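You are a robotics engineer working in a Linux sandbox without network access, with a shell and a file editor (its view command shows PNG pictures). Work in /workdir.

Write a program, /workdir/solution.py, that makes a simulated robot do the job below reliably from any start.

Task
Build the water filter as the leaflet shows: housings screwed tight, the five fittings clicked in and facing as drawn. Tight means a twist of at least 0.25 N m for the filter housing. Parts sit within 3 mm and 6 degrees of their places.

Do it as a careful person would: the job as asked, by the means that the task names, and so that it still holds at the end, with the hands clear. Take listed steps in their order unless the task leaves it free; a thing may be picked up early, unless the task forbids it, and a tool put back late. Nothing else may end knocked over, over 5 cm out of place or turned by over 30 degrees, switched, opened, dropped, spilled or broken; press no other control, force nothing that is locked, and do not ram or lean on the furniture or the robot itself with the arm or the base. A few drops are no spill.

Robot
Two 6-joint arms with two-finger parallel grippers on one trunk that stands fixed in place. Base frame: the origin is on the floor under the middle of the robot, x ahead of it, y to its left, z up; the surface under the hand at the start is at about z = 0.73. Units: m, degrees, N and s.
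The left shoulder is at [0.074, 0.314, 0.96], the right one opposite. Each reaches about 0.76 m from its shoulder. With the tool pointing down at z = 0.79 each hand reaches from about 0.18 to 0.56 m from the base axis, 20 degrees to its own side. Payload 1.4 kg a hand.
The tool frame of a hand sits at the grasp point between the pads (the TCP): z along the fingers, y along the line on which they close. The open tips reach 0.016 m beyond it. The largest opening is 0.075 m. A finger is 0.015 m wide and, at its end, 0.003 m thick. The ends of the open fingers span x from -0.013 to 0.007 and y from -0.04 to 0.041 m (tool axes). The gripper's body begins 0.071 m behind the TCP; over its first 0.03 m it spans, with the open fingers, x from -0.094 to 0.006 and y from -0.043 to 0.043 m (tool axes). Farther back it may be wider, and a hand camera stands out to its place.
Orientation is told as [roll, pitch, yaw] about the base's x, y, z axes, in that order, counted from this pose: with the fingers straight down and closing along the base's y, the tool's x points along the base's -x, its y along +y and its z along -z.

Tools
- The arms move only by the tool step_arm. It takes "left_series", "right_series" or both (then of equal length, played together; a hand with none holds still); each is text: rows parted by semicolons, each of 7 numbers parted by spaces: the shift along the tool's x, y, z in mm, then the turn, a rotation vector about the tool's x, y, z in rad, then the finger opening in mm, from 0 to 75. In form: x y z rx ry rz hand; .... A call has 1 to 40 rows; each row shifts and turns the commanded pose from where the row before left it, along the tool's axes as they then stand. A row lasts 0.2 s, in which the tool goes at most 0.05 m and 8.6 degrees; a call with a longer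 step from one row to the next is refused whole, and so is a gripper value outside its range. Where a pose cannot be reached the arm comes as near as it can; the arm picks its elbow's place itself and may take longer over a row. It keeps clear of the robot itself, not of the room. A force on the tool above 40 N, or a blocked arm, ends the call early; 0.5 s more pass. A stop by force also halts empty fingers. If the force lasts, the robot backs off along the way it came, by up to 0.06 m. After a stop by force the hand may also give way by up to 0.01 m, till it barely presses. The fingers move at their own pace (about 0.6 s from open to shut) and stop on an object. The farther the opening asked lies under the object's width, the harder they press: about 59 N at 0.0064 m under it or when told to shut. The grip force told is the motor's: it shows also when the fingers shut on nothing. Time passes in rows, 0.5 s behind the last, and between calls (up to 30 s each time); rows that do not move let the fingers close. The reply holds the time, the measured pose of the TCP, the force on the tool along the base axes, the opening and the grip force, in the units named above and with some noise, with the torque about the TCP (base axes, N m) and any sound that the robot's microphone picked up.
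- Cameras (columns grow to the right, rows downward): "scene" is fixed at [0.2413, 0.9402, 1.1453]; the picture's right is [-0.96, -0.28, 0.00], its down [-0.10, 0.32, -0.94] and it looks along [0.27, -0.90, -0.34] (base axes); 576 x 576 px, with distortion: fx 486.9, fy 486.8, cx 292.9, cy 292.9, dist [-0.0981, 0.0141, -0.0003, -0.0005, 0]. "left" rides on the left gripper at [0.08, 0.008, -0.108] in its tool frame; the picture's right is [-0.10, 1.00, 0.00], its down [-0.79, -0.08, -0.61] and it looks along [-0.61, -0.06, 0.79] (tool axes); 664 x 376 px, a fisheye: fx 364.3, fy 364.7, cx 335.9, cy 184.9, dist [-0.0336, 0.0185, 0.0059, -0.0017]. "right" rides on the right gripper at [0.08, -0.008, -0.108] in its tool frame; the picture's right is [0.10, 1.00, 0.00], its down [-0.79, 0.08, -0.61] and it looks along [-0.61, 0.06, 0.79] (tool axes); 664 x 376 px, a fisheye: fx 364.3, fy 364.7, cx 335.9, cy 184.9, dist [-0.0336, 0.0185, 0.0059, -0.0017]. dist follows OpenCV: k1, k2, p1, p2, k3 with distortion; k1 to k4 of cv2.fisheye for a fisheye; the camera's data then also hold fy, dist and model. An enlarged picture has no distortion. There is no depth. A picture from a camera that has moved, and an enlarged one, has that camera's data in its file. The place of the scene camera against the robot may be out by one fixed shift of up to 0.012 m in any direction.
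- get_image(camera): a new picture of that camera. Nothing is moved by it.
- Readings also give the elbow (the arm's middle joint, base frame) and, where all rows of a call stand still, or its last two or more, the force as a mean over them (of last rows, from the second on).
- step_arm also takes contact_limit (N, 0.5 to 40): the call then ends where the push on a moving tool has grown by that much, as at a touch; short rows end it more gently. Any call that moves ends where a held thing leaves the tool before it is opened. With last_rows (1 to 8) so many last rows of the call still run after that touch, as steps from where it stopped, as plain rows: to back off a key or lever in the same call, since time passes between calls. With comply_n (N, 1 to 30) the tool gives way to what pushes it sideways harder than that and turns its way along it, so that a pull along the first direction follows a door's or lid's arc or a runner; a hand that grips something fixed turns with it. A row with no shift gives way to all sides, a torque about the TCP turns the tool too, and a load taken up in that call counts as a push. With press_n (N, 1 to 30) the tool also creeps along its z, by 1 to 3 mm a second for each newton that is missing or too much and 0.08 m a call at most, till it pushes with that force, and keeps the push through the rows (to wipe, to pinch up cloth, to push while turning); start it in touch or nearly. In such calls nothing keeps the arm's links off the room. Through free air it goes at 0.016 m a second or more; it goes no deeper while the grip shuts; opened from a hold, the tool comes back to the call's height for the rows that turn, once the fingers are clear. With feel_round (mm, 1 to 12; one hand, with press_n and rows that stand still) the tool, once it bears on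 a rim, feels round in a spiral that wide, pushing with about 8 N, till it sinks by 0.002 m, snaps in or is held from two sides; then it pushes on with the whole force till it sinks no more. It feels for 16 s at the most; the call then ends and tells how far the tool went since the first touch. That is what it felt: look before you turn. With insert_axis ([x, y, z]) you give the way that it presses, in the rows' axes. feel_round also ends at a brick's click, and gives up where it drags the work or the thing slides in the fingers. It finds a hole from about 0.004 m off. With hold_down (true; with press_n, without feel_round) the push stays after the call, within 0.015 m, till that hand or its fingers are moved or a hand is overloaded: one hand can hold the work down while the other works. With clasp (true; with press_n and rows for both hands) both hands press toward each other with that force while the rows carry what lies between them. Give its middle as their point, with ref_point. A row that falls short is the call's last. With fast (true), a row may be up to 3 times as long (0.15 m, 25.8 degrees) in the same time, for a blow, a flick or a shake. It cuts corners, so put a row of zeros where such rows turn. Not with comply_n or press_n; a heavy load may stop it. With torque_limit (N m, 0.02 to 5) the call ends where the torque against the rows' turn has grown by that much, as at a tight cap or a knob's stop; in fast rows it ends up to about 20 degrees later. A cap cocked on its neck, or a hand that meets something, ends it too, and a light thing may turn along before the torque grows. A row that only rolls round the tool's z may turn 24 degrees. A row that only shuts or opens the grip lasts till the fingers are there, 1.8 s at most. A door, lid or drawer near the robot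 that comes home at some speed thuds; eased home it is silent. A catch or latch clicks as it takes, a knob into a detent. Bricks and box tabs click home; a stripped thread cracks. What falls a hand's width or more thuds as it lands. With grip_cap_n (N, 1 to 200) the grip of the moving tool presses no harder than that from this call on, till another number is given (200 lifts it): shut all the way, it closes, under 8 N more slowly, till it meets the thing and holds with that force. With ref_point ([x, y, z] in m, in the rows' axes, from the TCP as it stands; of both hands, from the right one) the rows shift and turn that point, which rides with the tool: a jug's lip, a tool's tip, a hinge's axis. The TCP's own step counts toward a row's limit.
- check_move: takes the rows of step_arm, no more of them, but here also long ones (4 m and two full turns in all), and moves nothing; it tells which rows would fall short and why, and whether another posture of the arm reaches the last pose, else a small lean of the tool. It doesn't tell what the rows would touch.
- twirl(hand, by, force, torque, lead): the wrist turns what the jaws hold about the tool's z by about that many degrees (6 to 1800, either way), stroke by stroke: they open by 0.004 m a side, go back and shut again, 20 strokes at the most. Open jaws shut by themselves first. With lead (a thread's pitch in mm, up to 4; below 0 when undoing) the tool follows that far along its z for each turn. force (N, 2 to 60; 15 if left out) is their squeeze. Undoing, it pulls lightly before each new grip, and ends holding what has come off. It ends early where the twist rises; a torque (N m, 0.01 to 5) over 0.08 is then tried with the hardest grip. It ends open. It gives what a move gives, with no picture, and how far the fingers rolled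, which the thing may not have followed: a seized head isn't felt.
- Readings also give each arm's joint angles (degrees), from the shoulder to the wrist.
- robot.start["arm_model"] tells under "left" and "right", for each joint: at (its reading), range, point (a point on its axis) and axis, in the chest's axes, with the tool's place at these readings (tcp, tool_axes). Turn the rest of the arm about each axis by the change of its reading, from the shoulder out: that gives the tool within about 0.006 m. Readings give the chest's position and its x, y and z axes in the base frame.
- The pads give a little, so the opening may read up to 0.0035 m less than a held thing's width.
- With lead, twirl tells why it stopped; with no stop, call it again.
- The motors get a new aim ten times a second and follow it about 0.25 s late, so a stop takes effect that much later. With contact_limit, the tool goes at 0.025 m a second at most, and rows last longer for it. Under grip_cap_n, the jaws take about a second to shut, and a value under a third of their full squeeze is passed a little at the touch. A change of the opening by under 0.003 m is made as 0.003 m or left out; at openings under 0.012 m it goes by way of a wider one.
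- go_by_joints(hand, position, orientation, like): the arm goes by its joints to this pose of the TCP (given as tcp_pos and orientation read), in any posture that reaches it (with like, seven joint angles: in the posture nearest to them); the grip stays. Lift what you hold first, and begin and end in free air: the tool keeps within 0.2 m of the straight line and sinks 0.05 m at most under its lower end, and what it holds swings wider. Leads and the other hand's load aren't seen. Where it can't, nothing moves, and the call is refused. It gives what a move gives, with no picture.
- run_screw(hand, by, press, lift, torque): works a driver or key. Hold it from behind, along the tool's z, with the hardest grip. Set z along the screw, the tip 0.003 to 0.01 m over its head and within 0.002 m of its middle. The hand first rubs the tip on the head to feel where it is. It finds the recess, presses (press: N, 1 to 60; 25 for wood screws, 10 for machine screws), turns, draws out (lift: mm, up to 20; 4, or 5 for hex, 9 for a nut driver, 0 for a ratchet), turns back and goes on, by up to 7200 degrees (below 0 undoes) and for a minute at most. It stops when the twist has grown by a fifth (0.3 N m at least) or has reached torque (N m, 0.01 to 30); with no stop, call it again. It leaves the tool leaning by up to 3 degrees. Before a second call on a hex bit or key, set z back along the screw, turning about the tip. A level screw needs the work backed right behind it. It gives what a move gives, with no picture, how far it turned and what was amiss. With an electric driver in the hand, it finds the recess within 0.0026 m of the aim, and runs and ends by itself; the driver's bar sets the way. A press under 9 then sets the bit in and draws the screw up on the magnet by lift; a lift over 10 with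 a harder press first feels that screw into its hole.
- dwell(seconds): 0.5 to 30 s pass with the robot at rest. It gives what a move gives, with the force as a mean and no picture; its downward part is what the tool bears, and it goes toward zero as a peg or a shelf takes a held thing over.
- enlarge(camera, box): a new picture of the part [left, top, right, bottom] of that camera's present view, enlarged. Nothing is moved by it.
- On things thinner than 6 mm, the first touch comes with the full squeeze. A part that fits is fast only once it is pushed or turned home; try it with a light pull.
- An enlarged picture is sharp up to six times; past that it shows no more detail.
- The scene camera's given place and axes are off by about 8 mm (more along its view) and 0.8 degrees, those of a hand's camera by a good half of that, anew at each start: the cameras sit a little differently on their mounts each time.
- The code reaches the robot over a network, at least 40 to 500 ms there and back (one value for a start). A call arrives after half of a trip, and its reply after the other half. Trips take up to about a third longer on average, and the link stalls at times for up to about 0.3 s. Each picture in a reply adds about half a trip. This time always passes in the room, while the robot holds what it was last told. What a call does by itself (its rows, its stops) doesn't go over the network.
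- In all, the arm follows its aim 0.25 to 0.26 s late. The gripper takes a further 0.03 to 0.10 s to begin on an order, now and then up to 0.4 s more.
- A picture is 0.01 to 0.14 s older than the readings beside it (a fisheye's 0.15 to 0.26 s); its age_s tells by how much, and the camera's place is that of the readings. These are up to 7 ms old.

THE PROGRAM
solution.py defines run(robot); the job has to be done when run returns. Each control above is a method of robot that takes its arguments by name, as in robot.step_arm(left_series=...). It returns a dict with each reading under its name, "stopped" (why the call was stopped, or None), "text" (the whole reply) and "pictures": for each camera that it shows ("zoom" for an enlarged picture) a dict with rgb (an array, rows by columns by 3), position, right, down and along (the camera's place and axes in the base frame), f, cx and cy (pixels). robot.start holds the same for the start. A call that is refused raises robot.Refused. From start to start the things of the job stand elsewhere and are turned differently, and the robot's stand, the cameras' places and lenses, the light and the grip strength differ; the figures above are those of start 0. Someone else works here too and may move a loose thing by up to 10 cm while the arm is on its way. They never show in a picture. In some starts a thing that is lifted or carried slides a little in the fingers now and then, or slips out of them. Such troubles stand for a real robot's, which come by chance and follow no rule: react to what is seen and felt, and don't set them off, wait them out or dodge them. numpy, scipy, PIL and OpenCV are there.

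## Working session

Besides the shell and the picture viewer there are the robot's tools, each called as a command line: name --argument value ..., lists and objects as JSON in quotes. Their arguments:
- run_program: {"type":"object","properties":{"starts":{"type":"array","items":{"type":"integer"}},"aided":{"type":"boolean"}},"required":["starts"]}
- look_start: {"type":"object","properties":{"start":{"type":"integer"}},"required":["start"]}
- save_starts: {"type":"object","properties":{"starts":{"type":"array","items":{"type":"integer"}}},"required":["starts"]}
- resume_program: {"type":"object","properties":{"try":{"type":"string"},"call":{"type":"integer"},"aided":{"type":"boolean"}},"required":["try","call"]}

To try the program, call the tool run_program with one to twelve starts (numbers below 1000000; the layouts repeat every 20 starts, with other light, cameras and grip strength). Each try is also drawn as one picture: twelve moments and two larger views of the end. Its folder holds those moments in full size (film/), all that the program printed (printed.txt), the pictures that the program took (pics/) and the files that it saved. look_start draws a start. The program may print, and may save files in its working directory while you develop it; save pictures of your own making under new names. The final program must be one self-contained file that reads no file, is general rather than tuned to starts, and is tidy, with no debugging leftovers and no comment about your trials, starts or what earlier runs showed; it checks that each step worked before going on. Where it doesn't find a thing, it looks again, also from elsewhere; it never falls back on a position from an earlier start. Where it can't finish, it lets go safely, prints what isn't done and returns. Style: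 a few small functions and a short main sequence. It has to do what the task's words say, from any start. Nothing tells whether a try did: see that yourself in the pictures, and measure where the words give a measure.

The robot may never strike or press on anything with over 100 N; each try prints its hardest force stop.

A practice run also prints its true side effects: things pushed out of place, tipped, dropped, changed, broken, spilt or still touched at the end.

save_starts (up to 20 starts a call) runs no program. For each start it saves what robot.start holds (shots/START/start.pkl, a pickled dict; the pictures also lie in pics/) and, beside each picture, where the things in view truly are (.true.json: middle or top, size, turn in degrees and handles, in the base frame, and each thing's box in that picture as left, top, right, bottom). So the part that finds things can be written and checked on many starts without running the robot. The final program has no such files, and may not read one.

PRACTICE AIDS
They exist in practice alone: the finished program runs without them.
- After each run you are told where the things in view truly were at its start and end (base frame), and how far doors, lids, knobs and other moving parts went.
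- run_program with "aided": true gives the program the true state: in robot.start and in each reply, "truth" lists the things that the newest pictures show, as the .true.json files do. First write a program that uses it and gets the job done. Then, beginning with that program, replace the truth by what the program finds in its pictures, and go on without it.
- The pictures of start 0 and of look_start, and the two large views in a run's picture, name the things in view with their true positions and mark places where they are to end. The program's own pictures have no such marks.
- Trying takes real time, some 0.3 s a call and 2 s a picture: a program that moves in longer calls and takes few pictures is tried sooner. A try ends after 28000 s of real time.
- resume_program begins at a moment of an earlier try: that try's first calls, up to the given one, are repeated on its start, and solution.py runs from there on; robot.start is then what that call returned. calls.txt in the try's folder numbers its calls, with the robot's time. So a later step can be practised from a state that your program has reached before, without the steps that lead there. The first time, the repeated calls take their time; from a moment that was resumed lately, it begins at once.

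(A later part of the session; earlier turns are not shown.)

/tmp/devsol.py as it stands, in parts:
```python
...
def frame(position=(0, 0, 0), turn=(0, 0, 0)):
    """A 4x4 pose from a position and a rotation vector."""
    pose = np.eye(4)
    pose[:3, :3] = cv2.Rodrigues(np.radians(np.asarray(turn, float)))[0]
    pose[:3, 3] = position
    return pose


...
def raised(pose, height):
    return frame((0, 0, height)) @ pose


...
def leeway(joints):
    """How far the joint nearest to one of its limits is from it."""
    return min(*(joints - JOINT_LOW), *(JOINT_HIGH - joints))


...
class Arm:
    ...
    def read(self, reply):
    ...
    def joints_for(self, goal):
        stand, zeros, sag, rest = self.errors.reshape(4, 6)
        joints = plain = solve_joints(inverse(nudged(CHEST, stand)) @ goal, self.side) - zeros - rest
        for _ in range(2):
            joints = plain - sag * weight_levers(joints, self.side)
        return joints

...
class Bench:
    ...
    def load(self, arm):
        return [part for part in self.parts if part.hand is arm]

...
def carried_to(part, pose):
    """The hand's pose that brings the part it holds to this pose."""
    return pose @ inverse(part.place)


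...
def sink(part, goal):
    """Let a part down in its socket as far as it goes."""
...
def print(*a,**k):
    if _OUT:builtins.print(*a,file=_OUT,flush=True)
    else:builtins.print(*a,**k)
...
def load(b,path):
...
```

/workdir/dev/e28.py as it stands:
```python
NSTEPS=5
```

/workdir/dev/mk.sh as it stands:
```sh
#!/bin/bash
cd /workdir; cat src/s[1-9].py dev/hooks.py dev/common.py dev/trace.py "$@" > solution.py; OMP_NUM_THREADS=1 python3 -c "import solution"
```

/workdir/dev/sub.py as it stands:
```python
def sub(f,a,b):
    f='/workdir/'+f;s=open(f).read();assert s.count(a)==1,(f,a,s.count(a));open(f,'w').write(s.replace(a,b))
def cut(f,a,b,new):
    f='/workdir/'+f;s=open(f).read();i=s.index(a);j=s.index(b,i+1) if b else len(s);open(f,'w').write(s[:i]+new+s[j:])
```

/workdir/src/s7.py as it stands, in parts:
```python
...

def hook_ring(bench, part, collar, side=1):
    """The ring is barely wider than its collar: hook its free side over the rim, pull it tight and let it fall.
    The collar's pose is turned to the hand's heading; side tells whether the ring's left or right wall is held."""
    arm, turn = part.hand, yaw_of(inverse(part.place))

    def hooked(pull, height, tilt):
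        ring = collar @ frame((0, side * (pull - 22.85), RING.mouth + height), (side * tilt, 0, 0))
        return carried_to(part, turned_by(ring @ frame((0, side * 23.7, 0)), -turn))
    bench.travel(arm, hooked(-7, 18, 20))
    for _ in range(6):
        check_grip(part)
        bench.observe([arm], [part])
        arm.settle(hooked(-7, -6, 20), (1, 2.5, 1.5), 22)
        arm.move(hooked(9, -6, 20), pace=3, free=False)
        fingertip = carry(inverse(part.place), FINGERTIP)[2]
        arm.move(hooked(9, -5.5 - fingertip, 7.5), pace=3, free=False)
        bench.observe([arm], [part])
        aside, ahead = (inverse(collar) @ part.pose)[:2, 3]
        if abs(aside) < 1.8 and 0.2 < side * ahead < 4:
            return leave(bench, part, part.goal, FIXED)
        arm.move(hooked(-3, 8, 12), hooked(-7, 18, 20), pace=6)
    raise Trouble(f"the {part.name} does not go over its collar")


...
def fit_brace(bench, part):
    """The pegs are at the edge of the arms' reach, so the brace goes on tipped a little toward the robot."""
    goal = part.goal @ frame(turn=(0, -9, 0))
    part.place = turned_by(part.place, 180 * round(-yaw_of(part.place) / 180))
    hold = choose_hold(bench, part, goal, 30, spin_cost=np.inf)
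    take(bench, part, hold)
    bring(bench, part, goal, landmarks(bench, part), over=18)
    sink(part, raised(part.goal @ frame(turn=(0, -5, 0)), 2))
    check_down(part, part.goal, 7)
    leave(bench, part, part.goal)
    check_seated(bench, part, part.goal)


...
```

```bash
cd /workdir; python - <<'E'
exec(open('dev/sub.py').read())
sub('src/s7.py','''    sink(part, raised(part.goal @ frame(turn=(0, -5, 0)), 2))
''','''    rests = [raised(part.goal @ frame(turn=(0, -tilt, 0)), 2) for tilt in range(5, 10)]
    sink(part, next((pose for pose in rests if leeway(hold.arm.joints_for(carried_to(part, pose))) > 6), rests[-1]))
''')
E
for s in 105 107 109 100; do echo "== $s"; awk '/^STEP/{f=($2 ~ /fit_ring/)} f' runs/057_start$s/out.txt | grep -v "~\|rub\|press_ring" | awk '/^STEP/{if(bad)printf "%s",buf; buf="";bad=0} /^Trying/{bad=1} {buf=buf $0 "\n"} END{if(bad)printf "%s",buf}' | sed 's/hook_ring/H/;s/ring [0-9] //' | cut -c1-150; done
```

```text
== 105
STEP fit_ring_ring1 call 89 t244 cpu102
HOLD left z 18 lean 36 head 10 spin -50 mark -20.5
 91 seize b0.91 [-0.6 -1.7 -1.1] 0.80 d[-0.1 0.2 0.3] at[-139.0 368.8 -21.4 0.2 -0.1 -0.0] T-138,368,-20/-90.0/0 w18.2
 97 take b0.87 [-0.3 0.3 -0.2] 0.77 d[0.7 -0.4 -1.3] at[-138.4 370.5 23.6 -0.6 2.5 0.2] T-136,370,25/-93.0/2 w4.6
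 99 H b0.87 [1.2 1.5 -0.3] 0.72 d[0.2 -0.3 -0.1] at[29.5 -91.3 43.9 19.9 -5.4 -49.5] T30,-94,45/-144.0/20 w4.6
 103 H b0.79 [-0.0 0.0 0.1] 0.61 d[-1.0 -0.5 0.3] at[34.4 -87.4 14.0 4.3 -0.1 -50.7] T34,-88,16/-145.0/5 w4.6
 105 H b0.86 [0.9 1.2 0.4] 0.74 d[0.3 0.2 -0.4] at[27.1 -89.8 33.9 20.8 -3.8 -49.4] T28,-92,36/-145.0/20 w4.6
 110 H b0.83 [-0.3 -0.1 -0.2] 0.52 d[-0.5 -0.3 -0.3] at[34.5 -87.4 13.9 4.6 -0.2 -51.0] T36,-88,16/-146.0/5 w4.6
 112 H b0.86 [-0.2 -0.4 0.1] 0.62 d[0.6 0.4 -1.2] at[29.0 -89.7 35.2 20.3 -4.3 -49.4] T30,-92,37/-145.0/20 w4.6
 117 H b0.79 [0.1 0.3 -0.2] 0.44 d[0.7 -0.1 -1.9] at[40.3 -82.3 17.5 6.0 -1.7 -50.2] T44,-85,19/-145.0/5 w4.6
 119 H b0.86 [0.8 0.8 0.4] 0.55 d[-0.6 0.5 0.8] at[28.9 -91.4 37.4 20.0 -4.1 -49.6] T30,-94,39/-146.0/20 w4.6
 123 H b0.79 [-0.3 0.5 -0.6] 0.44 d[1.7 -0.5 -3.8] at[38.7 -81.3 17.5 6.4 -1.7 -50.4] T44,-86,19/-145.0/5 w4.6
 125 H b0.88 [0.5 0.4 0.4] 0.51 d[-2.1 0.6 2.6] at[33.3 -94.2 37.9 19.1 -3.8 -49.4] T36,-97,39/-146.0/19 w4.6
 131 H b0.81 [-0.2 0.2 -0.2] 0.61 d[-0.7 -0.2 0.1] at[41.5 -86.2 16.8 5.1 0.1 -50.7] T44,-88,19/-146.0/6 w4.6
 133 H b0.85 [0.5 0.4 -0.1] 0.50 d[0.2 0.1 -0.3] at[30.4 -90.1 38.7 20.6 -5.3 -49.5] T32,-93,40/-146.0/21 w4.6
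 140 H b0.80 [-0.2 0.0 -0.2] 0.68 d[-0.5 0.1 -0.5] at[33.4 -88.4 13.8 5.6 1.5 -51.6] T34,-90,16/-148.0/6 w4.6
Trying again: the does not go over its collar.
 146 put_back b0.90 [-0.9 -1.1 -0.8] 0.62 d[0.4 0.1 0.4] at[-140.8 368.4 1.2 0.5 0.9 -0.1] T-138,368,2/-96.0/2 w4.6
 156 leave b0.87 [-0.4 0.5 -0.2] 0.48 d[-0.6 0.8 -0.8] at[-139.6 369.6 -22.2 -0.0 0.3 -0.0] T-130,372,-20/-96.0/0 w18.6
HOLD left z 18 lean 36 head 10 spin -50 mark -20.6
 166 seize b0.90 [-0.5 0.3 -0.2] 0.51 d[-0.3 -0.0 -0.3] at[-139.9 369.6 -22.5 -0.1 0.4 0.0] T-130,372,-20/-96.0/0 w17.5
 172 take b0.91 [-0.4 -0.6 -0.4] 0.61 d[-1.9 0.1 -0.1] at[-133.8 371.7 23.8 0.7 -1.5 -0.2] T-134,372,27/-119.0/1 w4.6
 174 H b0.89 [-0.6 -1.3 0.2] 0.71 d[0.2 0.8 -1.8] at[29.7 -89.9 42.7 19.7 -2.0 -49.3] T30,-91,45/-170.0/20 w4.6
 179 H b0.80 [0.5 0.6 -0.0] 0.79 d[-0.1 0.3 -0.4] at[34.3 -83.9 11.6 7.0 -1.8 -51.2] T34,-85,14/-170.0/7 w4.6
 183 leave b0.88 [0.6 1.3 0.6] 0.58 d[0.0 0.0 -0.0] at[34.5 -85.0 -0.0 -0.0 -0.0 -0.0] T34,-84,2/-169.0/0 w18.6
    down 1 T34,-84,2/-169.0/0
== 107
STEP fit_ring_ring3 call 76 t180 cpu105
HOLD left z 18 lean 32 head -0 spin -30 mark -17.4
 78 seize b0.97 [-0.8 -1.0 -1.0] 0.80 d[0.2 -0.2 0.8] at[-138.1 290.3 -21.7 0.0 -0.2 0.0] T-138,290,-20/-90.0/0 w18.2
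 88 take b0.95 [-0.7 -0.4 -0.3] 0.84 d[-0.3 -0.4 -2.5] at[-133.9 293.0 25.8 0.2 -1.4 0.1] T-132,292,27/-92.0/1 w4.4
 90 H b0.91 [-0.0 -0.9 0.1] 0.82 d[-0.2 -0.1 0.3] at[32.9 -4.7 41.0 19.2 -5.7 -29.7] T34,-6,42/-122.0/20 w4.4
 97 H b0.86 [0.2 0.3 -0.6] 0.63 d[-0.4 -0.3 0.0] at[34.4 -0.4 14.5 5.1 -1.0 -30.5] T36,-1,16/-123.0/5 w4.4
 99 H b0.91 [-0.3 -0.0 0.6] 0.80 d[0.0 0.2 -0.1] at[30.4 -6.2 41.9 19.9 -5.0 -29.5] T32,-8,43/-122.0/20 w4.4
 103 H b0.84 [-0.0 0.1 -0.7] 0.71 d[0.5 -0.0 0.0] at[33.9 1.1 12.0 7.4 -1.0 -30.7] T34,0,14/-123.0/8 w4.4
 107 leave b0.95 [0.2 0.5 0.5] 0.62 d[0.0 0.0 0.0] at[34.5 0.0 0.0 0.0 -0.0 0.0] T34,1,2/-123.0/0 w19.4
  # 113 stopped in row 4 (left hand): the held thing left the tool; the comman {'stopped in row 4 (left hand)': 'the held thing left the tool; the com
Trying again: the left arm was held up (stopped in row 4 (left hand): the held thing left the tool; the commanded pose is now the measured one).
HOLD left z 18 lean 36 head -10 spin -20 mark -26.3
    down 1 T36,0,2/-124.0/0
STEP fit_ring_ring1 call 132 t308 cpu109
HOLD left z 18 lean 36 head 10 spin -50 mark -18.5
 134 seize b0.94 [-1.4 0.1 -1.4] 0.78 d[0.2 -0.8 0.5] at[-138.2 368.0 -21.9 0.1 -0.3 -0.0] T-138,368,-20/-90.0/0 w18.4
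 143 take b0.90 [-0.5 -0.1 -0.3] 0.76 d[-1.1 -0.3 -1.8] at[-134.3 371.6 27.5 -0.2 -1.2 0.2] T-132,371,29/-91.0/2 w4.6
 145 H b0.90 [0.6 0.8 -0.2] 0.71 d[0.0 -0.2 -0.0] at[28.5 -92.5 40.3 19.5 -5.5 -49.7] T30,-94,42/-142.0/20 w4.6
 156 H b0.86 [0.3 0.5 -0.6] 0.51 d[2.6 -0.6 -3.9] at[40.1 -77.7 18.2 7.4 -3.5 -49.5] T44,-81,19/-141.0/6 w4.7
 158 H b0.89 [-0.3 -0.2 -0.3] 0.69 d[-2.7 0.6 2.8] at[30.7 -92.8 38.1 18.7 -2.9 -49.3] T32,-95,39/-142.0/18 w4.7
 165 H b0.83 [0.2 0.2 -0.5] 0.43 d[0.1 -0.1 -0.9] at[39.9 -82.5 16.9 6.7 -4.4 -50.1] T42,-84,19/-142.0/5 w4.7
 167 H b0.87 [-0.9 -1.1 0.3] 0.67 d[-0.5 0.1 0.3] at[29.3 -90.8 35.4 18.6 -0.9 -49.0] T30,-93,37/-142.0/18 w4.7
 173 H b0.85 [0.4 0.0 -0.4] 0.57 d[-0.7 -0.3 -0.2] at[34.7 -86.9 13.8 4.2 0.6 -50.9] T36,-88,16/-143.0/5 w4.7
 175 H b0.85 [-0.8 -0.9 0.0] 0.66 d[0.4 0.4 -0.6] at[29.2 -90.6 37.2 21.2 -4.6 -49.1] T30,-92,39/-142.0/21 w4.7
 179 H b0.82 [0.3 0.6 -0.4] 0.64 d[-0.3 -0.1 -0.6] at[35.6 -87.4 15.7 5.5 -1.1 -50.9] T36,-89,18/-143.0/5 w4.7
 181 H b0.86 [1.7 2.1 -0.0] 0.56 d[0.1 0.0 0.1] at[27.5 -91.1 38.4 19.8 -4.7 -49.4] T28,-93,40/-143.0/20 w4.7
 187 H b0.85 [-0.3 -0.5 0.1] 0.51 d[-0.7 -0.7 0.7] at[35.1 -88.5 13.3 3.7 -0.2 -50.7] T36,-89,16/-144.0/5 w4.7
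 189 H b0.88 [-0.9 -2.3 0.4] 0.55 d[0.3 0.7 -1.3] at[28.9 -89.4 39.7 21.8 -4.9 -48.9] T30,-91,41/-143.0/22 w4.7
 195 H b0.81 [0.3 0.5 -0.3] 0.52 d[-0.1 -0.1 -0.5] at[33.8 -85.5 13.0 6.2 -0.0 -51.0] T34,-87,15/-144.0/6 w4.7
Trying again: the does not go over its collar.
 200 put_back b0.83 [-0.9 -0.1 -0.7] 0.56 d[0.9 0.4 -0.2] at[-143.7 367.2 1.0 1.2 2.6 -0.3] T-142,367,2/-93.0/3 w4.7
 210 leave b0.90 [-5.0 -0.9 0.9] 0.55 d[0.7 1.7 -0.7] at[-137.5 369.7 -22.6 0.0 0.1 0.0] T-130,370,-20/-92.0/0 w18.6
HOLD left z 18 lean 36 head 10 spin -50 mark -18.7
 220 seize b0.92 [-1.1 2.5 -1.2] 0.85 d[2.3 0.2 0.8] at[-135.2 369.9 -21.7 -0.0 0.1 0.0] T-130,370,-20/-92.0/0 w17.7
 227 take b0.95 [0.3 -1.9 -0.3] 0.81 d[-0.4 1.4 -1.8] at[-135.0 371.4 22.7 -0.6 -0.2 -0.2] T-130,371,25/-95.0/1 w4.6
 229 H b0.90 [1.2 -1.2 -0.1] 0.74 d[0.3 0.2 -0.6] at[32.4 -93.4 44.7 19.9 -5.8 -49.8] T32,-95,46/-146.0/20 w4.6
 239 H b0.82 [0.7 -0.3 0.1] 0.61 d[0.2 -0.0 -0.6] at[34.3 -83.8 12.7 6.1 0.2 -51.2] T36,-85,15/-147.0/6 w4.6
 243 leave b0.90 [-0.6 -0.6 -0.1] 0.58 d[0.0 0.0 0.0] at[34.5 -85.0 0.0 -0.0 0.0 0.0] T34,-85,2/-151.0/0 w18.6
    down 1 T34,-85,2/-151.0/0
== 109
STEP fit_ring_ring1 call 63 t155 cpu106
HOLD left z 18 lean 36 head -0 spin -30 mark -17.6
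 65 seize b0.96 [-0.4 -0.5 -0.5] 0.78 d[0.3 0.4 0.7] at[-138.1 290.7 -21.6 0.0 -0.3 0.0] T-138,290,-20/-90.0/0 w18.5
 73 take b0.96 [-0.6 0.1 -0.2] 0.49 d[-1.0 0.9 -0.9] at[-137.0 291.6 22.3 -1.5 -1.2 0.1] T-136,291,25/-90.0/3 w4.3
 75 H b0.90 [-0.0 -0.0 -0.7] 0.63 d[0.8 0.1 -1.6] at[29.4 -6.7 43.1 18.5 -5.2 -29.9] T30,-8,44/-120.0/19 w4.0
 79 H b0.85 [0.4 1.0 -0.2] 0.76 d[-0.3 -0.2 -0.4] at[34.4 -0.1 14.1 4.8 -0.3 -31.2] T36,-1,16/-121.0/5 w4.3
 81 H b0.91 [0.0 -0.4 0.4] 0.64 d[0.3 0.3 -0.3] at[26.2 -4.6 33.5 20.7 -4.0 -29.9] T28,-7,35/-120.0/20 w4.0
 87 H b0.85 [0.0 0.8 -0.6] 0.63 d[-0.5 -0.4 0.4] at[34.8 -2.4 13.9 5.0 0.6 -30.8] T36,-3,16/-120.0/6 w4.0
 89 H b0.89 [0.4 -0.3 0.5] 0.62 d[0.6 0.4 -0.8] at[29.6 -5.7 35.2 20.9 -4.9 -29.7] T30,-8,36/-120.0/21 w4.0
 95 H b0.85 [0.1 0.7 -0.3] 0.68 d[0.2 -0.0 0.0] at[33.4 0.4 13.2 6.4 -0.3 -31.2] T34,-1,15/-121.0/6 w4.0
 97 H b0.90 [0.2 0.0 0.1] 0.56 d[0.3 0.2 -0.1] at[29.7 -6.5 37.0 20.7 -4.6 -29.7] T32,-9,38/-120.0/20 w4.0
 103 H b0.84 [0.2 0.6 -0.2] 0.60 d[-0.6 -0.4 0.5] at[34.0 -1.4 12.9 5.2 0.8 -31.2] T34,-3,15/-121.0/6 w4.0
 105 H b0.92 [-0.4 -1.2 0.6] 0.54 d[1.0 0.5 -0.8] at[29.1 -4.8 37.9 21.3 -4.3 -29.6] T30,-8,39/-120.0/21 w4.0
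 111 H b0.84 [0.2 0.8 -0.3] 0.50 d[-0.8 -0.3 0.3] at[34.6 -3.7 13.8 4.5 0.6 -31.4] T36,-5,15/-120.0/5 w4.0
 113 H b0.90 [0.6 0.5 0.4] 0.57 d[1.6 0.2 0.7] at[30.4 -4.8 36.5 23.5 -4.6 -29.4] T32,-8,38/-119.0/23 w4.0
 117 H b0.85 [-0.1 0.3 -0.1] 0.56 d[-0.6 -0.3 -0.1] at[34.2 -1.6 13.8 4.4 0.1 -31.2] T36,-3,16/-120.0/5 w4.0
Trying again: the does not go over its collar.
 122 put_back b0.91 [-0.8 -0.4 -0.6] 0.52 d[1.6 0.7 -0.4] at[-138.9 291.3 4.0 2.3 1.6 0.3] T-136,290,5/-88.0/3 w4.0
 132 leave b0.88 [0.1 -0.9 -0.9] 0.57 d[0.2 -1.8 1.2] at[-137.9 288.9 -20.4 0.3 -0.1 0.0] T-132,289,-20/-89.0/0 w19.1
HOLD left z 18 lean 36 head -0 spin -30 mark -15.6
 142 seize b0.96 [-1.9 0.9 -0.0] 0.83 d[2.3 0.9 0.1] at[-135.7 289.8 -20.3 0.3 0.0 0.0] T-132,289,-20/-89.0/0 w18.2
 149 take b0.96 [0.0 -0.1 0.2] 0.80 d[-0.5 0.9 0.9] at[-131.0 291.4 22.4 0.8 -0.0 -0.1] T-128,290,24/-89.0/1 w4.0
 151 H b0.91 [0.0 -0.1 -0.2] 0.65 d[0.1 0.1 -0.4] at[30.2 -7.1 43.0 19.6 -6.3 -30.0] T32,-9,44/-119.0/20 w4.0
 157 H b0.87 [0.3 0.5 -0.3] 0.65 d[-0.2 -0.4 0.1] at[33.6 -0.8 13.6 4.8 -1.1 -31.1] T34,-2,15/-121.0/5 w4.0
 159 H b0.90 [0.5 0.1 0.3] 0.64 d[0.2 0.2 -0.4] at[28.6 -5.4 35.1 20.4 -4.7 -29.8] T30,-7,36/-120.0/20 w4.0
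 169 H b0.85 [-0.3 0.1 -0.3] 0.54 d[-1.3 -1.1 1.0] at[36.8 -4.2 13.3 2.4 0.9 -30.9] T36,-4,16/-121.0/4 w4.0
 171 H b0.91 [0.6 0.1 0.3] 0.62 d[0.6 0.8 -1.7] at[27.0 -4.5 36.5 21.7 -4.1 -29.5] T28,-6,38/-120.0/22 w4.0
 177 H b0.84 [0.1 0.1 -0.3] 0.65 d[1.1 0.2 0.3] at[33.7 1.5 9.5 8.5 -1.4 -30.9] T34,0,11/-122.0/9 w4.0
 181 leave b0.93 [0.4 0.3 0.7] 0.75 d[-0.0 0.0 -0.0] at[34.5 0.0 -0.0 -0.0 -0.0 0.0] T34,0,2/-120.0/0 w18.8
    down 1 T34,0,2/-120.0/0
== 100
STEP fit_ring_ring3 call 58 t154 cpu105
HOLD left z 18 lean 32 head -0 spin -30 mark -17.3
 60 seize b0.92 [-0.6 0.0 -0.7] 0.79 d[0.3 0.1 0.6] at[-138.4 290.6 -21.3 -0.0 -0.2 0.0] T-138,290,-20/-90.0/0 w18.6
 69 take b0.92 [-0.7 0.7 -0.2] 0.83 d[-1.0 -0.3 0.0] at[-136.3 291.7 22.0 0.5 -0.4 0.2] T-136,291,23/-90.0/1 w3.8
 71 H b0.94 [-0.4 -1.5 -0.1] 0.77 d[0.1 -0.1 -0.1] at[31.0 -8.7 38.6 19.4 -5.0 -29.6] T32,-10,40/-121.0/20 w3.8
 77 H b0.88 [0.1 0.0 -0.3] 0.73 d[-0.0 0.1 -0.2] at[34.2 1.0 10.9 6.5 -2.2 -30.6] T34,0,12/-122.0/7 w3.8
 81 leave b0.93 [-0.1 -0.4 0.2] 0.79 d[0.0 0.0 0.0] at[34.5 0.0 0.0 -0.0 0.0 0.0] T34,0,2/-122.0/0 w18.9
  # 86 stopped in row 4 (left hand): the held thing left the tool; the comman {'stopped in row 4 (left hand)': 'the held thing left the tool; the comm
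Trying again: the left arm was held up (stopped in row 4 (left hand): the held thing left the tool; the commanded pose is now the measured one).
HOLD left z 18 lean 36 head -10 spin -20 mark -26.1
    down 1 T36,0,2/-122.0/0
```

```bash
cd /workdir; export OMP_NUM_THREADS=1; python - <<'E'
import pickle,numpy as np
for d,a,b in(('057_start107',107,114),('057_start100',81,87)):
    L=pickle.load(open('runs/%s/log.pkl'%d,'rb'));print(d)
    for e in L[a:b]:
        r=e['r'];s=e['args'].get('left_series','').split(';')
        print(e['n'],e['call'],len(s),s[0][-8:],r.get('left_tcp_pos'),r.get('left_width'),r.get('left_finger_force'),r.get('left_ft_force'),(r.get('stopped') or '')[:30])
E
grep -B1 -A1 "# 113\|# 86 " runs/057_start107/out.txt runs/057_start100/out.txt | cut -c1-130; grep -h "STEP fit_brace\|STEP tighten_housing2" runs/057_start89/out.txt runs/057_start109/out.txt runs/057_start99/out.txt; python - <<'E'
import glob,re,collections
C=collections.Counter()
for f in glob.glob('/workdir/runs/05[347]_*/out.txt'):
    for s in open(f).read().split('STEP ')[1:]:
        if s.startswith('fit_ring'):C[len(re.findall(r'hook_ring b',s))//2]+=1
print(sorted(C.items()))
E
```

```text
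057_start107
108 step_arm 6  50.5000 [0.5614, 0.0544, 0.8302] 0.0503 0.0 [5.6, -2.8, -0.5] 
109 step_arm 10  50.5000 [0.5633, 0.057, 0.8145] 0.0503 0.1 [-2.5, 1.0, 0.3] 
110 step_arm 9  50.5000 [0.5634, 0.0569, 0.8154] 0.0503 0.0 [-3.3, 1.9, -0.3] 
111 step_arm 7  50.5000 [0.5496, 0.0639, 0.7931] 0.0511 4.5 [-3.3, 1.8, 5.8] 
112 step_arm 4  50.5000 [0.5487, 0.0649, 0.7943] 0.0507 1.7 [0.5, 0.0, 1.0] 
113 step_arm 4  50.5000 [0.548, 0.0645, 0.7939] 0.0505 1.0 [-1.1, 0.4, 0.3] stopped in row 4 (left hand): 
114 step_arm 4  50.5000 [0.5477, 0.0644, 0.7941] 0.0503 0.5 [-4.3, 0.9, 0.4] 
057_start100
82 step_arm 6  50.5000 [0.5605, 0.0642, 0.8246] 0.051 0.0 [-2.0, 0.0, -0.4] 
83 step_arm 10  50.5000 [0.5633, 0.0596, 0.8143] 0.051 0.0 [0.6, -0.5, -1.2] 
84 step_arm 9  50.5000 [0.5622, 0.0614, 0.8131] 0.051 0.0 [1.6, -0.1, -2.2] 
85 step_arm 7  50.5000 [0.5482, 0.0693, 0.7898] 0.0508 2.4 [-2.5, 0.4, 6.0] 
86 step_arm 4  50.5000 [0.5482, 0.07, 0.7907] 0.0505 2.1 [0.4, -0.2, 1.1] stopped in row 4 (left hand): 
87 step_arm 4  50.5000 [0.548, 0.0698, 0.7908] 0.0505 2.0 [-0.5, 0.0, 0.8] 
runs/057_start107/out.txt-    rub 111 [-11.8 7.6 1.7 1.6 2.9 0.0]
runs/057_start107/out.txt:  # 113 stopped in row 4 (left hand): the held thing left the tool; the comman {'stopped in row 4 (left 
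runs/057_start107/out.txt-Trying again: the left arm was held up (stopped in row 4 (left hand): the held thing left the tool; the 
--
runs/057_start100/out.txt-    rub 85 [-12.7 7.9 1.0 1.4 2.7 0.1]
runs/057_start100/out.txt:  # 86 stopped in row 4 (left hand): the held thing left the tool; the comman {'stopped in row 4 (left h
runs/057_start100/out.txt-Trying again: the left arm was held up (stopped in row 4 (left hand): the held thing left the tool; the 
STEP tighten_housing2 call 305 t683 cpu128
STEP fit_brace_brace call 680 t1597 cpu241
STEP tighten_housing2 call 621 t1470 cpu164
STEP fit_brace_brace call 734 t1759 cpu257
STEP tighten_housing2 call 451 t1021 cpu140
STEP fit_brace_brace call 780 t1784 cpu250
[(1, 92), (2, 6), (3, 2), (4, 1), (7, 2), (9, 1)]
```

```bash
cd /workdir; echo "NSTEPS=1" > dev/e28.py; dev/mk.sh dev/e28.py; awk 'length>120' src/*.py | wc -l
```

```text
0
```

resume_program --try "057_start89" --call 680 --aided true

```text
start 89: the program ran to its end; ended at 1689 s after 41 calls; force stops 0; side effects: none; picture: runs/058_start89/film.png
truly, at the start (base frame, m): sealing ring middle [0.395, 0.267, 0.755], turned -90.0 degrees; sediment cartridge middle [0.595, 0.345, 0.796], turned -90.0 degrees; centring cap middle [0.495, 0.265, 0.752], turned -90.0 degrees; sealing ring middle [0.395, 0.345, 0.755], turned -90.0 degrees; carbon cartridge middle [0.595, 0.425, 0.796], turned -90.0 degrees; centring cap middle [0.495, 0.345, 0.752], turned -90.0 degrees; sealing ring middle [0.395, 0.423, 0.755], turned -90.0 degrees; resin cartridge middle [0.595, 0.265, 0.796], turned -90.0 degrees; centring cap middle [0.495, 0.425, 0.752], turned -90.0 degrees; top brace middle [0.38, 0.055, 0.751], turned -90.0 degrees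; filter housing middle [0.595, -0.155, 0.811], turned -90.0 degrees; filter housing middle [0.595, -0.24, 0.811], turned -90.0 degrees; filter housing middle [0.595, -0.325, 0.811], turned -90.0 degrees; inlet elbow middle [0.385, -0.32, 0.77], turned -90.0 degrees; pressure gauge middle [0.385, -0.265, 0.766], turned -90.0 degrees; drain stopper middle [0.385, -0.14, 0.763], turned -90.0 degrees
truly, at the end (base frame, m): sealing ring middle [0.568, 0.14, 0.777], turned -113.0 degrees; sealing ring middle [0.567, 0.055, 0.777], turned -122.0 degrees; sealing ring middle [0.567, -0.03, 0.777], turned -136.0 degrees; top brace middle [0.567, 0.055, 0.904], turned -90.0 degrees; filter housing middle [0.567, 0.055, 0.846], turned -9.0 degrees; filter housing middle [0.566, -0.03, 0.846], turned -91.0 degrees; filter housing middle [0.567, 0.14, 0.846], turned -51.0 degrees; inlet elbow middle [0.385, -0.32, 0.77], turned -90.0 degrees; pressure gauge middle [0.385, -0.265, 0.766], turned -90.0 degrees; drain stopper middle [0.385, -0.14, 0.763], turned -90.0 degrees; valve knob middle [0.385, -0.2, 0.766], turned -90.0 degrees; swan-neck spout middle [0.478, -0.206, 0.825], turned -93.0 degrees
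```

resume_program --try "057_start109" --call 734 --aided true

```text
start 109: the program ran to its end; ended at 1881 s after 52 calls; force stops 0; side effects: none; picture: runs/059_start109/film.png
truly, at the start (base frame, m): sealing ring middle [0.395, 0.267, 0.755], turned -90.0 degrees; sediment cartridge middle [0.595, 0.345, 0.796], turned -90.0 degrees; centring cap middle [0.495, 0.265, 0.752], turned -90.0 degrees; sealing ring middle [0.395, 0.345, 0.755], turned -90.0 degrees; carbon cartridge middle [0.595, 0.425, 0.796], turned -90.0 degrees; centring cap middle [0.495, 0.345, 0.752], turned -90.0 degrees; sealing ring middle [0.395, 0.423, 0.755], turned -90.0 degrees; resin cartridge middle [0.595, 0.265, 0.796], turned -90.0 degrees; centring cap middle [0.495, 0.425, 0.752], turned -90.0 degrees; top brace middle [0.38, 0.055, 0.751], turned -90.0 degrees; filter housing middle [0.595, -0.155, 0.811], turned -90.0 degrees; filter housing middle [0.595, -0.24, 0.811], turned -90.0 degrees; filter housing middle [0.595, -0.325, 0.811], turned -90.0 degrees; inlet elbow middle [0.385, -0.32, 0.77], turned -90.0 degrees; pressure gauge middle [0.385, -0.265, 0.766], turned -90.0 degrees; drain stopper middle [0.385, -0.14, 0.763], turned -90.0 degrees
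truly, at the end (base frame, m): sealing ring middle [0.569, 0.14, 0.777], turned -113.0 degrees; sealing ring middle [0.568, 0.055, 0.777], turned -121.0 degrees; sealing ring middle [0.568, -0.03, 0.777], turned -132.0 degrees; top brace middle [0.568, 0.054, 0.904], turned -90.0 degrees; filter housing middle [0.568, 0.055, 0.846], turned -8.0 degrees; filter housing middle [0.568, -0.03, 0.846], turned -89.0 degrees; filter housing middle [0.568, 0.14, 0.846], turned -39.0 degrees; inlet elbow middle [0.385, -0.32, 0.77], turned -90.0 degrees; pressure gauge middle [0.385, -0.265, 0.766], turned -90.0 degrees; drain stopper middle [0.385, -0.14, 0.763], turned -90.0 degrees; valve knob middle [0.385, -0.2, 0.766], turned -90.0 degrees; swan-neck spout middle [0.478, -0.206, 0.825], turned -93.0 degrees
```

resume_program --try "057_start99" --call 451 --aided true

```text
start 99: the program ran to its end; ended at 1266 s after 96 calls; force stops 0; side effects: none; picture: runs/060_start99/film.png
truly, at the start (base frame, m): sealing ring middle [0.395, 0.267, 0.755], turned -90.0 degrees; sediment cartridge middle [0.595, 0.345, 0.796], turned -90.0 degrees; centring cap middle [0.495, 0.265, 0.752], turned -90.0 degrees; sealing ring middle [0.395, 0.345, 0.755], turned -90.0 degrees; carbon cartridge middle [0.595, 0.425, 0.796], turned -90.0 degrees; centring cap middle [0.495, 0.345, 0.752], turned -90.0 degrees; sealing ring middle [0.395, 0.423, 0.755], turned -90.0 degrees; resin cartridge middle [0.595, 0.265, 0.796], turned -90.0 degrees; centring cap middle [0.495, 0.425, 0.752], turned -90.0 degrees; top brace middle [0.38, 0.055, 0.751], turned -90.0 degrees; filter housing middle [0.595, -0.155, 0.811], turned -90.0 degrees; filter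 housing middle [0.595, -0.24, 0.811], turned -90.0 degrees; filter housing middle [0.595, -0.325, 0.811], turned -90.0 degrees; inlet elbow middle [0.385, -0.32, 0.77], turned -90.0 degrees; pressure gauge middle [0.385, -0.265, 0.766], turned -90.0 degrees; drain stopper middle [0.385, -0.14, 0.763], turned -90.0 degrees
truly, at the end (base frame, m): sealing ring middle [0.567, 0.14, 0.777], turned -126.0 degrees; centring cap middle [0.567, 0.14, 0.874], turned -110.0 degrees; sealing ring middle [0.568, 0.055, 0.777], turned -122.0 degrees; centring cap middle [0.567, 0.055, 0.874], turned -130.0 degrees; sealing ring middle [0.567, -0.029, 0.777], turned -143.0 degrees; resin cartridge middle [0.567, -0.03, 0.826], turned -109.0 degrees; centring cap middle [0.567, -0.03, 0.874], turned -140.0 degrees; top brace middle [0.38, 0.055, 0.751], turned -90.0 degrees; filter housing middle [0.567, 0.055, 0.846], turned -19.0 degrees; filter housing middle [0.595, -0.24, 0.811], turned -90.0 degrees; filter housing middle [0.567, 0.14, 0.846], turned -40.0 degrees; inlet elbow middle [0.385, -0.32, 0.77], turned -90.0 degrees; pressure gauge middle [0.385, -0.265, 0.766], turned -90.0 degrees; drain stopper middle [0.385, -0.14, 0.763], turned -90.0 degrees; valve knob middle [0.385, -0.2, 0.766], turned -90.0 degrees; swan-neck spout middle [0.479, -0.206, 0.825], turned -91.0 degrees
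```

```bash
cd /workdir && ls && cp dev/final_056.py solution.py && wc -l solution.py && cat src/s[1-7].py > /tmp/cand.py && diff /tmp/cand.py dev/final_056.py
```

```text
dev
pics
runs
shots
solution.py
src
src_050
src_053
src_055
src_old1
start0
1725 solution.py
1517,1519c1517,1519
<             drift = np.linalg.norm(swing(arm, part, lean, heading, heading - step, down=2) - aside)
<             heading, part.screwed, reading = heading - step, part.screwed + step, arm.reply[f"{arm.name}_moment"][2]
<             twist, rolled = reading - np.median(idle), drift > 4.5 + (first - heading) / 10
---
>             rolled = np.linalg.norm(swing(arm, part, lean, heading, heading - step, down=2) - aside) > 7
>             reading = arm.reply[f"{arm.name}_moment"][2]
>             twist, heading, part.screwed = reading - np.median(idle), heading - step, part.screwed + step
1556,1557c1556
<     rests = [raised(part.goal @ frame(turn=(0, -tilt, 0)), 2) for tilt in range(5, 10)]
<     sink(part, next((pose for pose in rests if leeway(hold.arm.joints_for(carried_to(part, pose))) > 6), rests[-1]))
---
>     sink(part, raised(part.goal @ frame(turn=(0, -5, 0)), 2))
```

```bash
cd /workdir && cmp solution.py dev/final_056.py && echo same && python -c "
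import ast;src=open('solution.py').read();t=ast.parse(src)
print([ (n.names[0].name if isinstance(n,ast.Import) else n.module) for n in ast.walk(t) if isinstance(n,(ast.Import,ast.ImportFrom))])
print(max(len(l) for l in src.splitlines()))"; grep -nE "open\(|truth|pickle|imwrite|np\.save|np\.load|trace|TRACE|NSTEPS|debug|start [0-9]" solution.py; echo ---; sed -n 1,25p solution.py; echo ...; tail -60 solution.py; ls runs | tail -40
```

```text
same
['itertools', 're', 'contextlib', 'dataclasses', 'functools', 'cv2', 'numpy', 'scipy.linalg', 'scipy.spatial', 'scipy.spatial.transform']
120
---
"""Build the water filter of the leaflet. Lengths are in mm, angles in degrees, forces in N.

The arms' readings are some millimetres and degrees out, so each hand finds its true place by laying a model of
the filter's base onto its camera's pictures. Parts are found, and measured in the grip, in the same way.
"""
import itertools
import re
from contextlib import suppress
from dataclasses import dataclass, replace
from functools import lru_cache

import cv2
import numpy as np
from scipy.linalg import block_diag
from scipy.spatial import ConvexHull
from scipy.spatial.transform import Rotation


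class Trouble(Exception):
    """A step did not work."""


# ---------------------------------------------------------------- poses


...
            return step(bench, *parts)
        except Trouble as trouble:
            if not left:
                raise
            print(f"Trying again: {trouble}.")
            clear_hands(bench)
            if isinstance(trouble, Missing):
                search(bench, *parts)


def parts_of_the_kit():
    """All parts by name, those that are easiest to find first."""
    parts = [Part(f"{name} {k + 1}", kind) for name, kind in (("housing", HOUSING), ("cap", CAP)) for k in range(3)]
    parts += [Part(f"{name} cartridge", replace(CARTRIDGE, paint=paint), COLLARS[k])
              for name, paint, k in (("resin", ORANGE, 2), ("carbon", BLACK, 1), ("sediment", CREAM, 0))]
    parts += [Part(f"ring {k + 1}", RING) for k in range(3)] + [Part("brace", BRACE, COLLARS[1])]
    parts += [Part(name, kind, PORTS[k]) for name, kind, k in
              (("drain", DRAIN, 2), ("valve", VALVE, 3), ("gauge", GAUGE, 1), ("tap", TAP, 4), ("elbow", ELBOW, 0))]
    return {part.name: part for part in parts}


def share_out(parts):
    """Give each of the parts that are alike a collar."""
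    for kind in (RING, CAP):
        alike = sorted((part for part in parts if part.kind is kind), key=lambda part: part.pose[1, 3])
        for part, collar in zip(alike, COLLARS):
            part.socket = collar
    outer, middle, inner = sorted((part for part in parts if part.kind is HOUSING), key=lambda part: part.pose[1, 3])
    outer.socket, inner.socket, middle.socket = COLLARS


def steps_of_the_leaflet(parts):
    """Screwing may shift the base, so the parts that still wait then are measured against it anew."""
    def in_turn(word):
        return sorted((part for part in parts.values() if word in part.name), key=lambda part: -part.socket[1, 3])
    fittings = [parts[name] for name in ("drain", "valve", "gauge", "elbow", "tap")]
    steps = [(fit_ring, part) for part in in_turn("ring")]
    steps += [(fit_on_peg, part) for part in in_turn("cartridge") + in_turn("cap")]
    steps += [(step, part) for part in in_turn("housing") for step in (fit_housing, tighten)]
    steps += [(search, *(part for part in parts.values() if part.kind is BRACE or part in fittings))]
    steps += [(fit_brace, parts["brace"])]
    return steps + [(step, part) for part in fittings for step in (start_fitting, fit_fitting)]


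def run(robot):
    bench, parts = Bench(robot), parts_of_the_kit()
    steps = [(search, *parts.values())]
    try:
        do(bench, *steps[0])
        share_out(parts.values())
        steps = steps_of_the_leaflet(parts)
        while steps:
            do(bench, *steps[0])
            steps.pop(0)
        print("The filter is built.")
    except (Trouble, robot.Refused) as trouble:
        undone = dict.fromkeys(part.name for _, *involved in steps for part in involved)
        print(f"Given up: {trouble}. Not fitted: {', '.join(undone)}.")
    with suppress(Trouble, robot.Refused):
        clear_hands(bench)
054_start75
054_start76
054_start77
054_start78
054_start79
054_start80
054_start81
054_start82
054_start83
054_start84
054_start85
054_start86
055_start84
056_start87
056_start88
056_start89
056_start90
056_start91
056_start92
056_start93
056_start94
056_start95
056_start96
056_start97
056_start98
057_start100
057_start101
057_start102
057_start103
057_start104
057_start105
057_start106
057_start107
057_start108
057_start109
057_start89
057_start99
058_start89
059_start109
060_start99
```

```bash
cd /workdir && ls runs/056* | head -60; find runs -path '*056*' -name 'solution.py' | head; for f in $(find runs -path '*056*' -name printed.txt | sort); do echo "== $f"; cat $f; done | cut -c1-200 | head -120
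```

```text
runs/056_start87:
calls.txt
film
film.png
pics
printed.txt
solution.py

runs/056_start88:
calls.txt
film
film.png
pics
printed.txt
solution.py

runs/056_start89:
calls.txt
film
film.png
pics
printed.txt
solution.py

runs/056_start90:
calls.txt
film
film.png
pics
printed.txt
solution.py

runs/056_start91:
calls.txt
film
film.png
pics
printed.txt
solution.py

runs/056_start92:
calls.txt
film
film.png
pics
printed.txt
solution.py

runs/056_start93:
calls.txt
film
film.png
pics
printed.txt
solution.py

runs/056_start94:
calls.txt
film
film.png
runs/056_start98/solution.py
runs/056_start93/solution.py
runs/056_start96/solution.py
runs/056_start95/solution.py
runs/056_start88/solution.py
runs/056_start90/solution.py
runs/056_start97/solution.py
runs/056_start91/solution.py
runs/056_start87/solution.py
runs/056_start89/solution.py
== runs/056_start87/printed.txt
The filter is built.
== runs/056_start88/printed.txt
Trying again: the left arm was held up (stopped in row 4 (left hand): the held thing left the tool; the commanded pose is now the measured one).
The filter is built.
== runs/056_start89/printed.txt
Trying again: the left arm was held up (stopped in row 4 (left hand): the held thing left the tool; the commanded pose is now the measured one).
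Trying again: the ring 1 does not go over its collar.
Trying again: the brace does not go down.
Trying again: the brace does not go down.
The filter is built.
== runs/056_start90/printed.txt
The filter is built.
== runs/056_start91/printed.txt
Trying again: the cap 2 is not where it was.
The filter is built.
== runs/056_start92/printed.txt
Trying again: the cap 2 is not where it was.
The filter is built.
== runs/056_start93/printed.txt
The filter is built.
== runs/056_start94/printed.txt
The filter is built.
== runs/056_start95/printed.txt
The filter is built.
== runs/056_start96/printed.txt
The filter is built.
== runs/056_start97/printed.txt
The filter is built.
== runs/056_start98/printed.txt
The filter is built.
```

```bash
cd /workdir && for d in runs/056_start*; do cmp -s solution.py $d/solution.py && echo "$d identical" || echo "$d DIFFERS"; done
```

```text
runs/056_start87 identical
runs/056_start88 identical
runs/056_start89 identical
runs/056_start90 identical
runs/056_start91 identical
runs/056_start92 identical
runs/056_start93 identical
runs/056_start94 identical
runs/056_start95 identical
runs/056_start96 identical
runs/056_start97 identical
runs/056_start98 identical
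```

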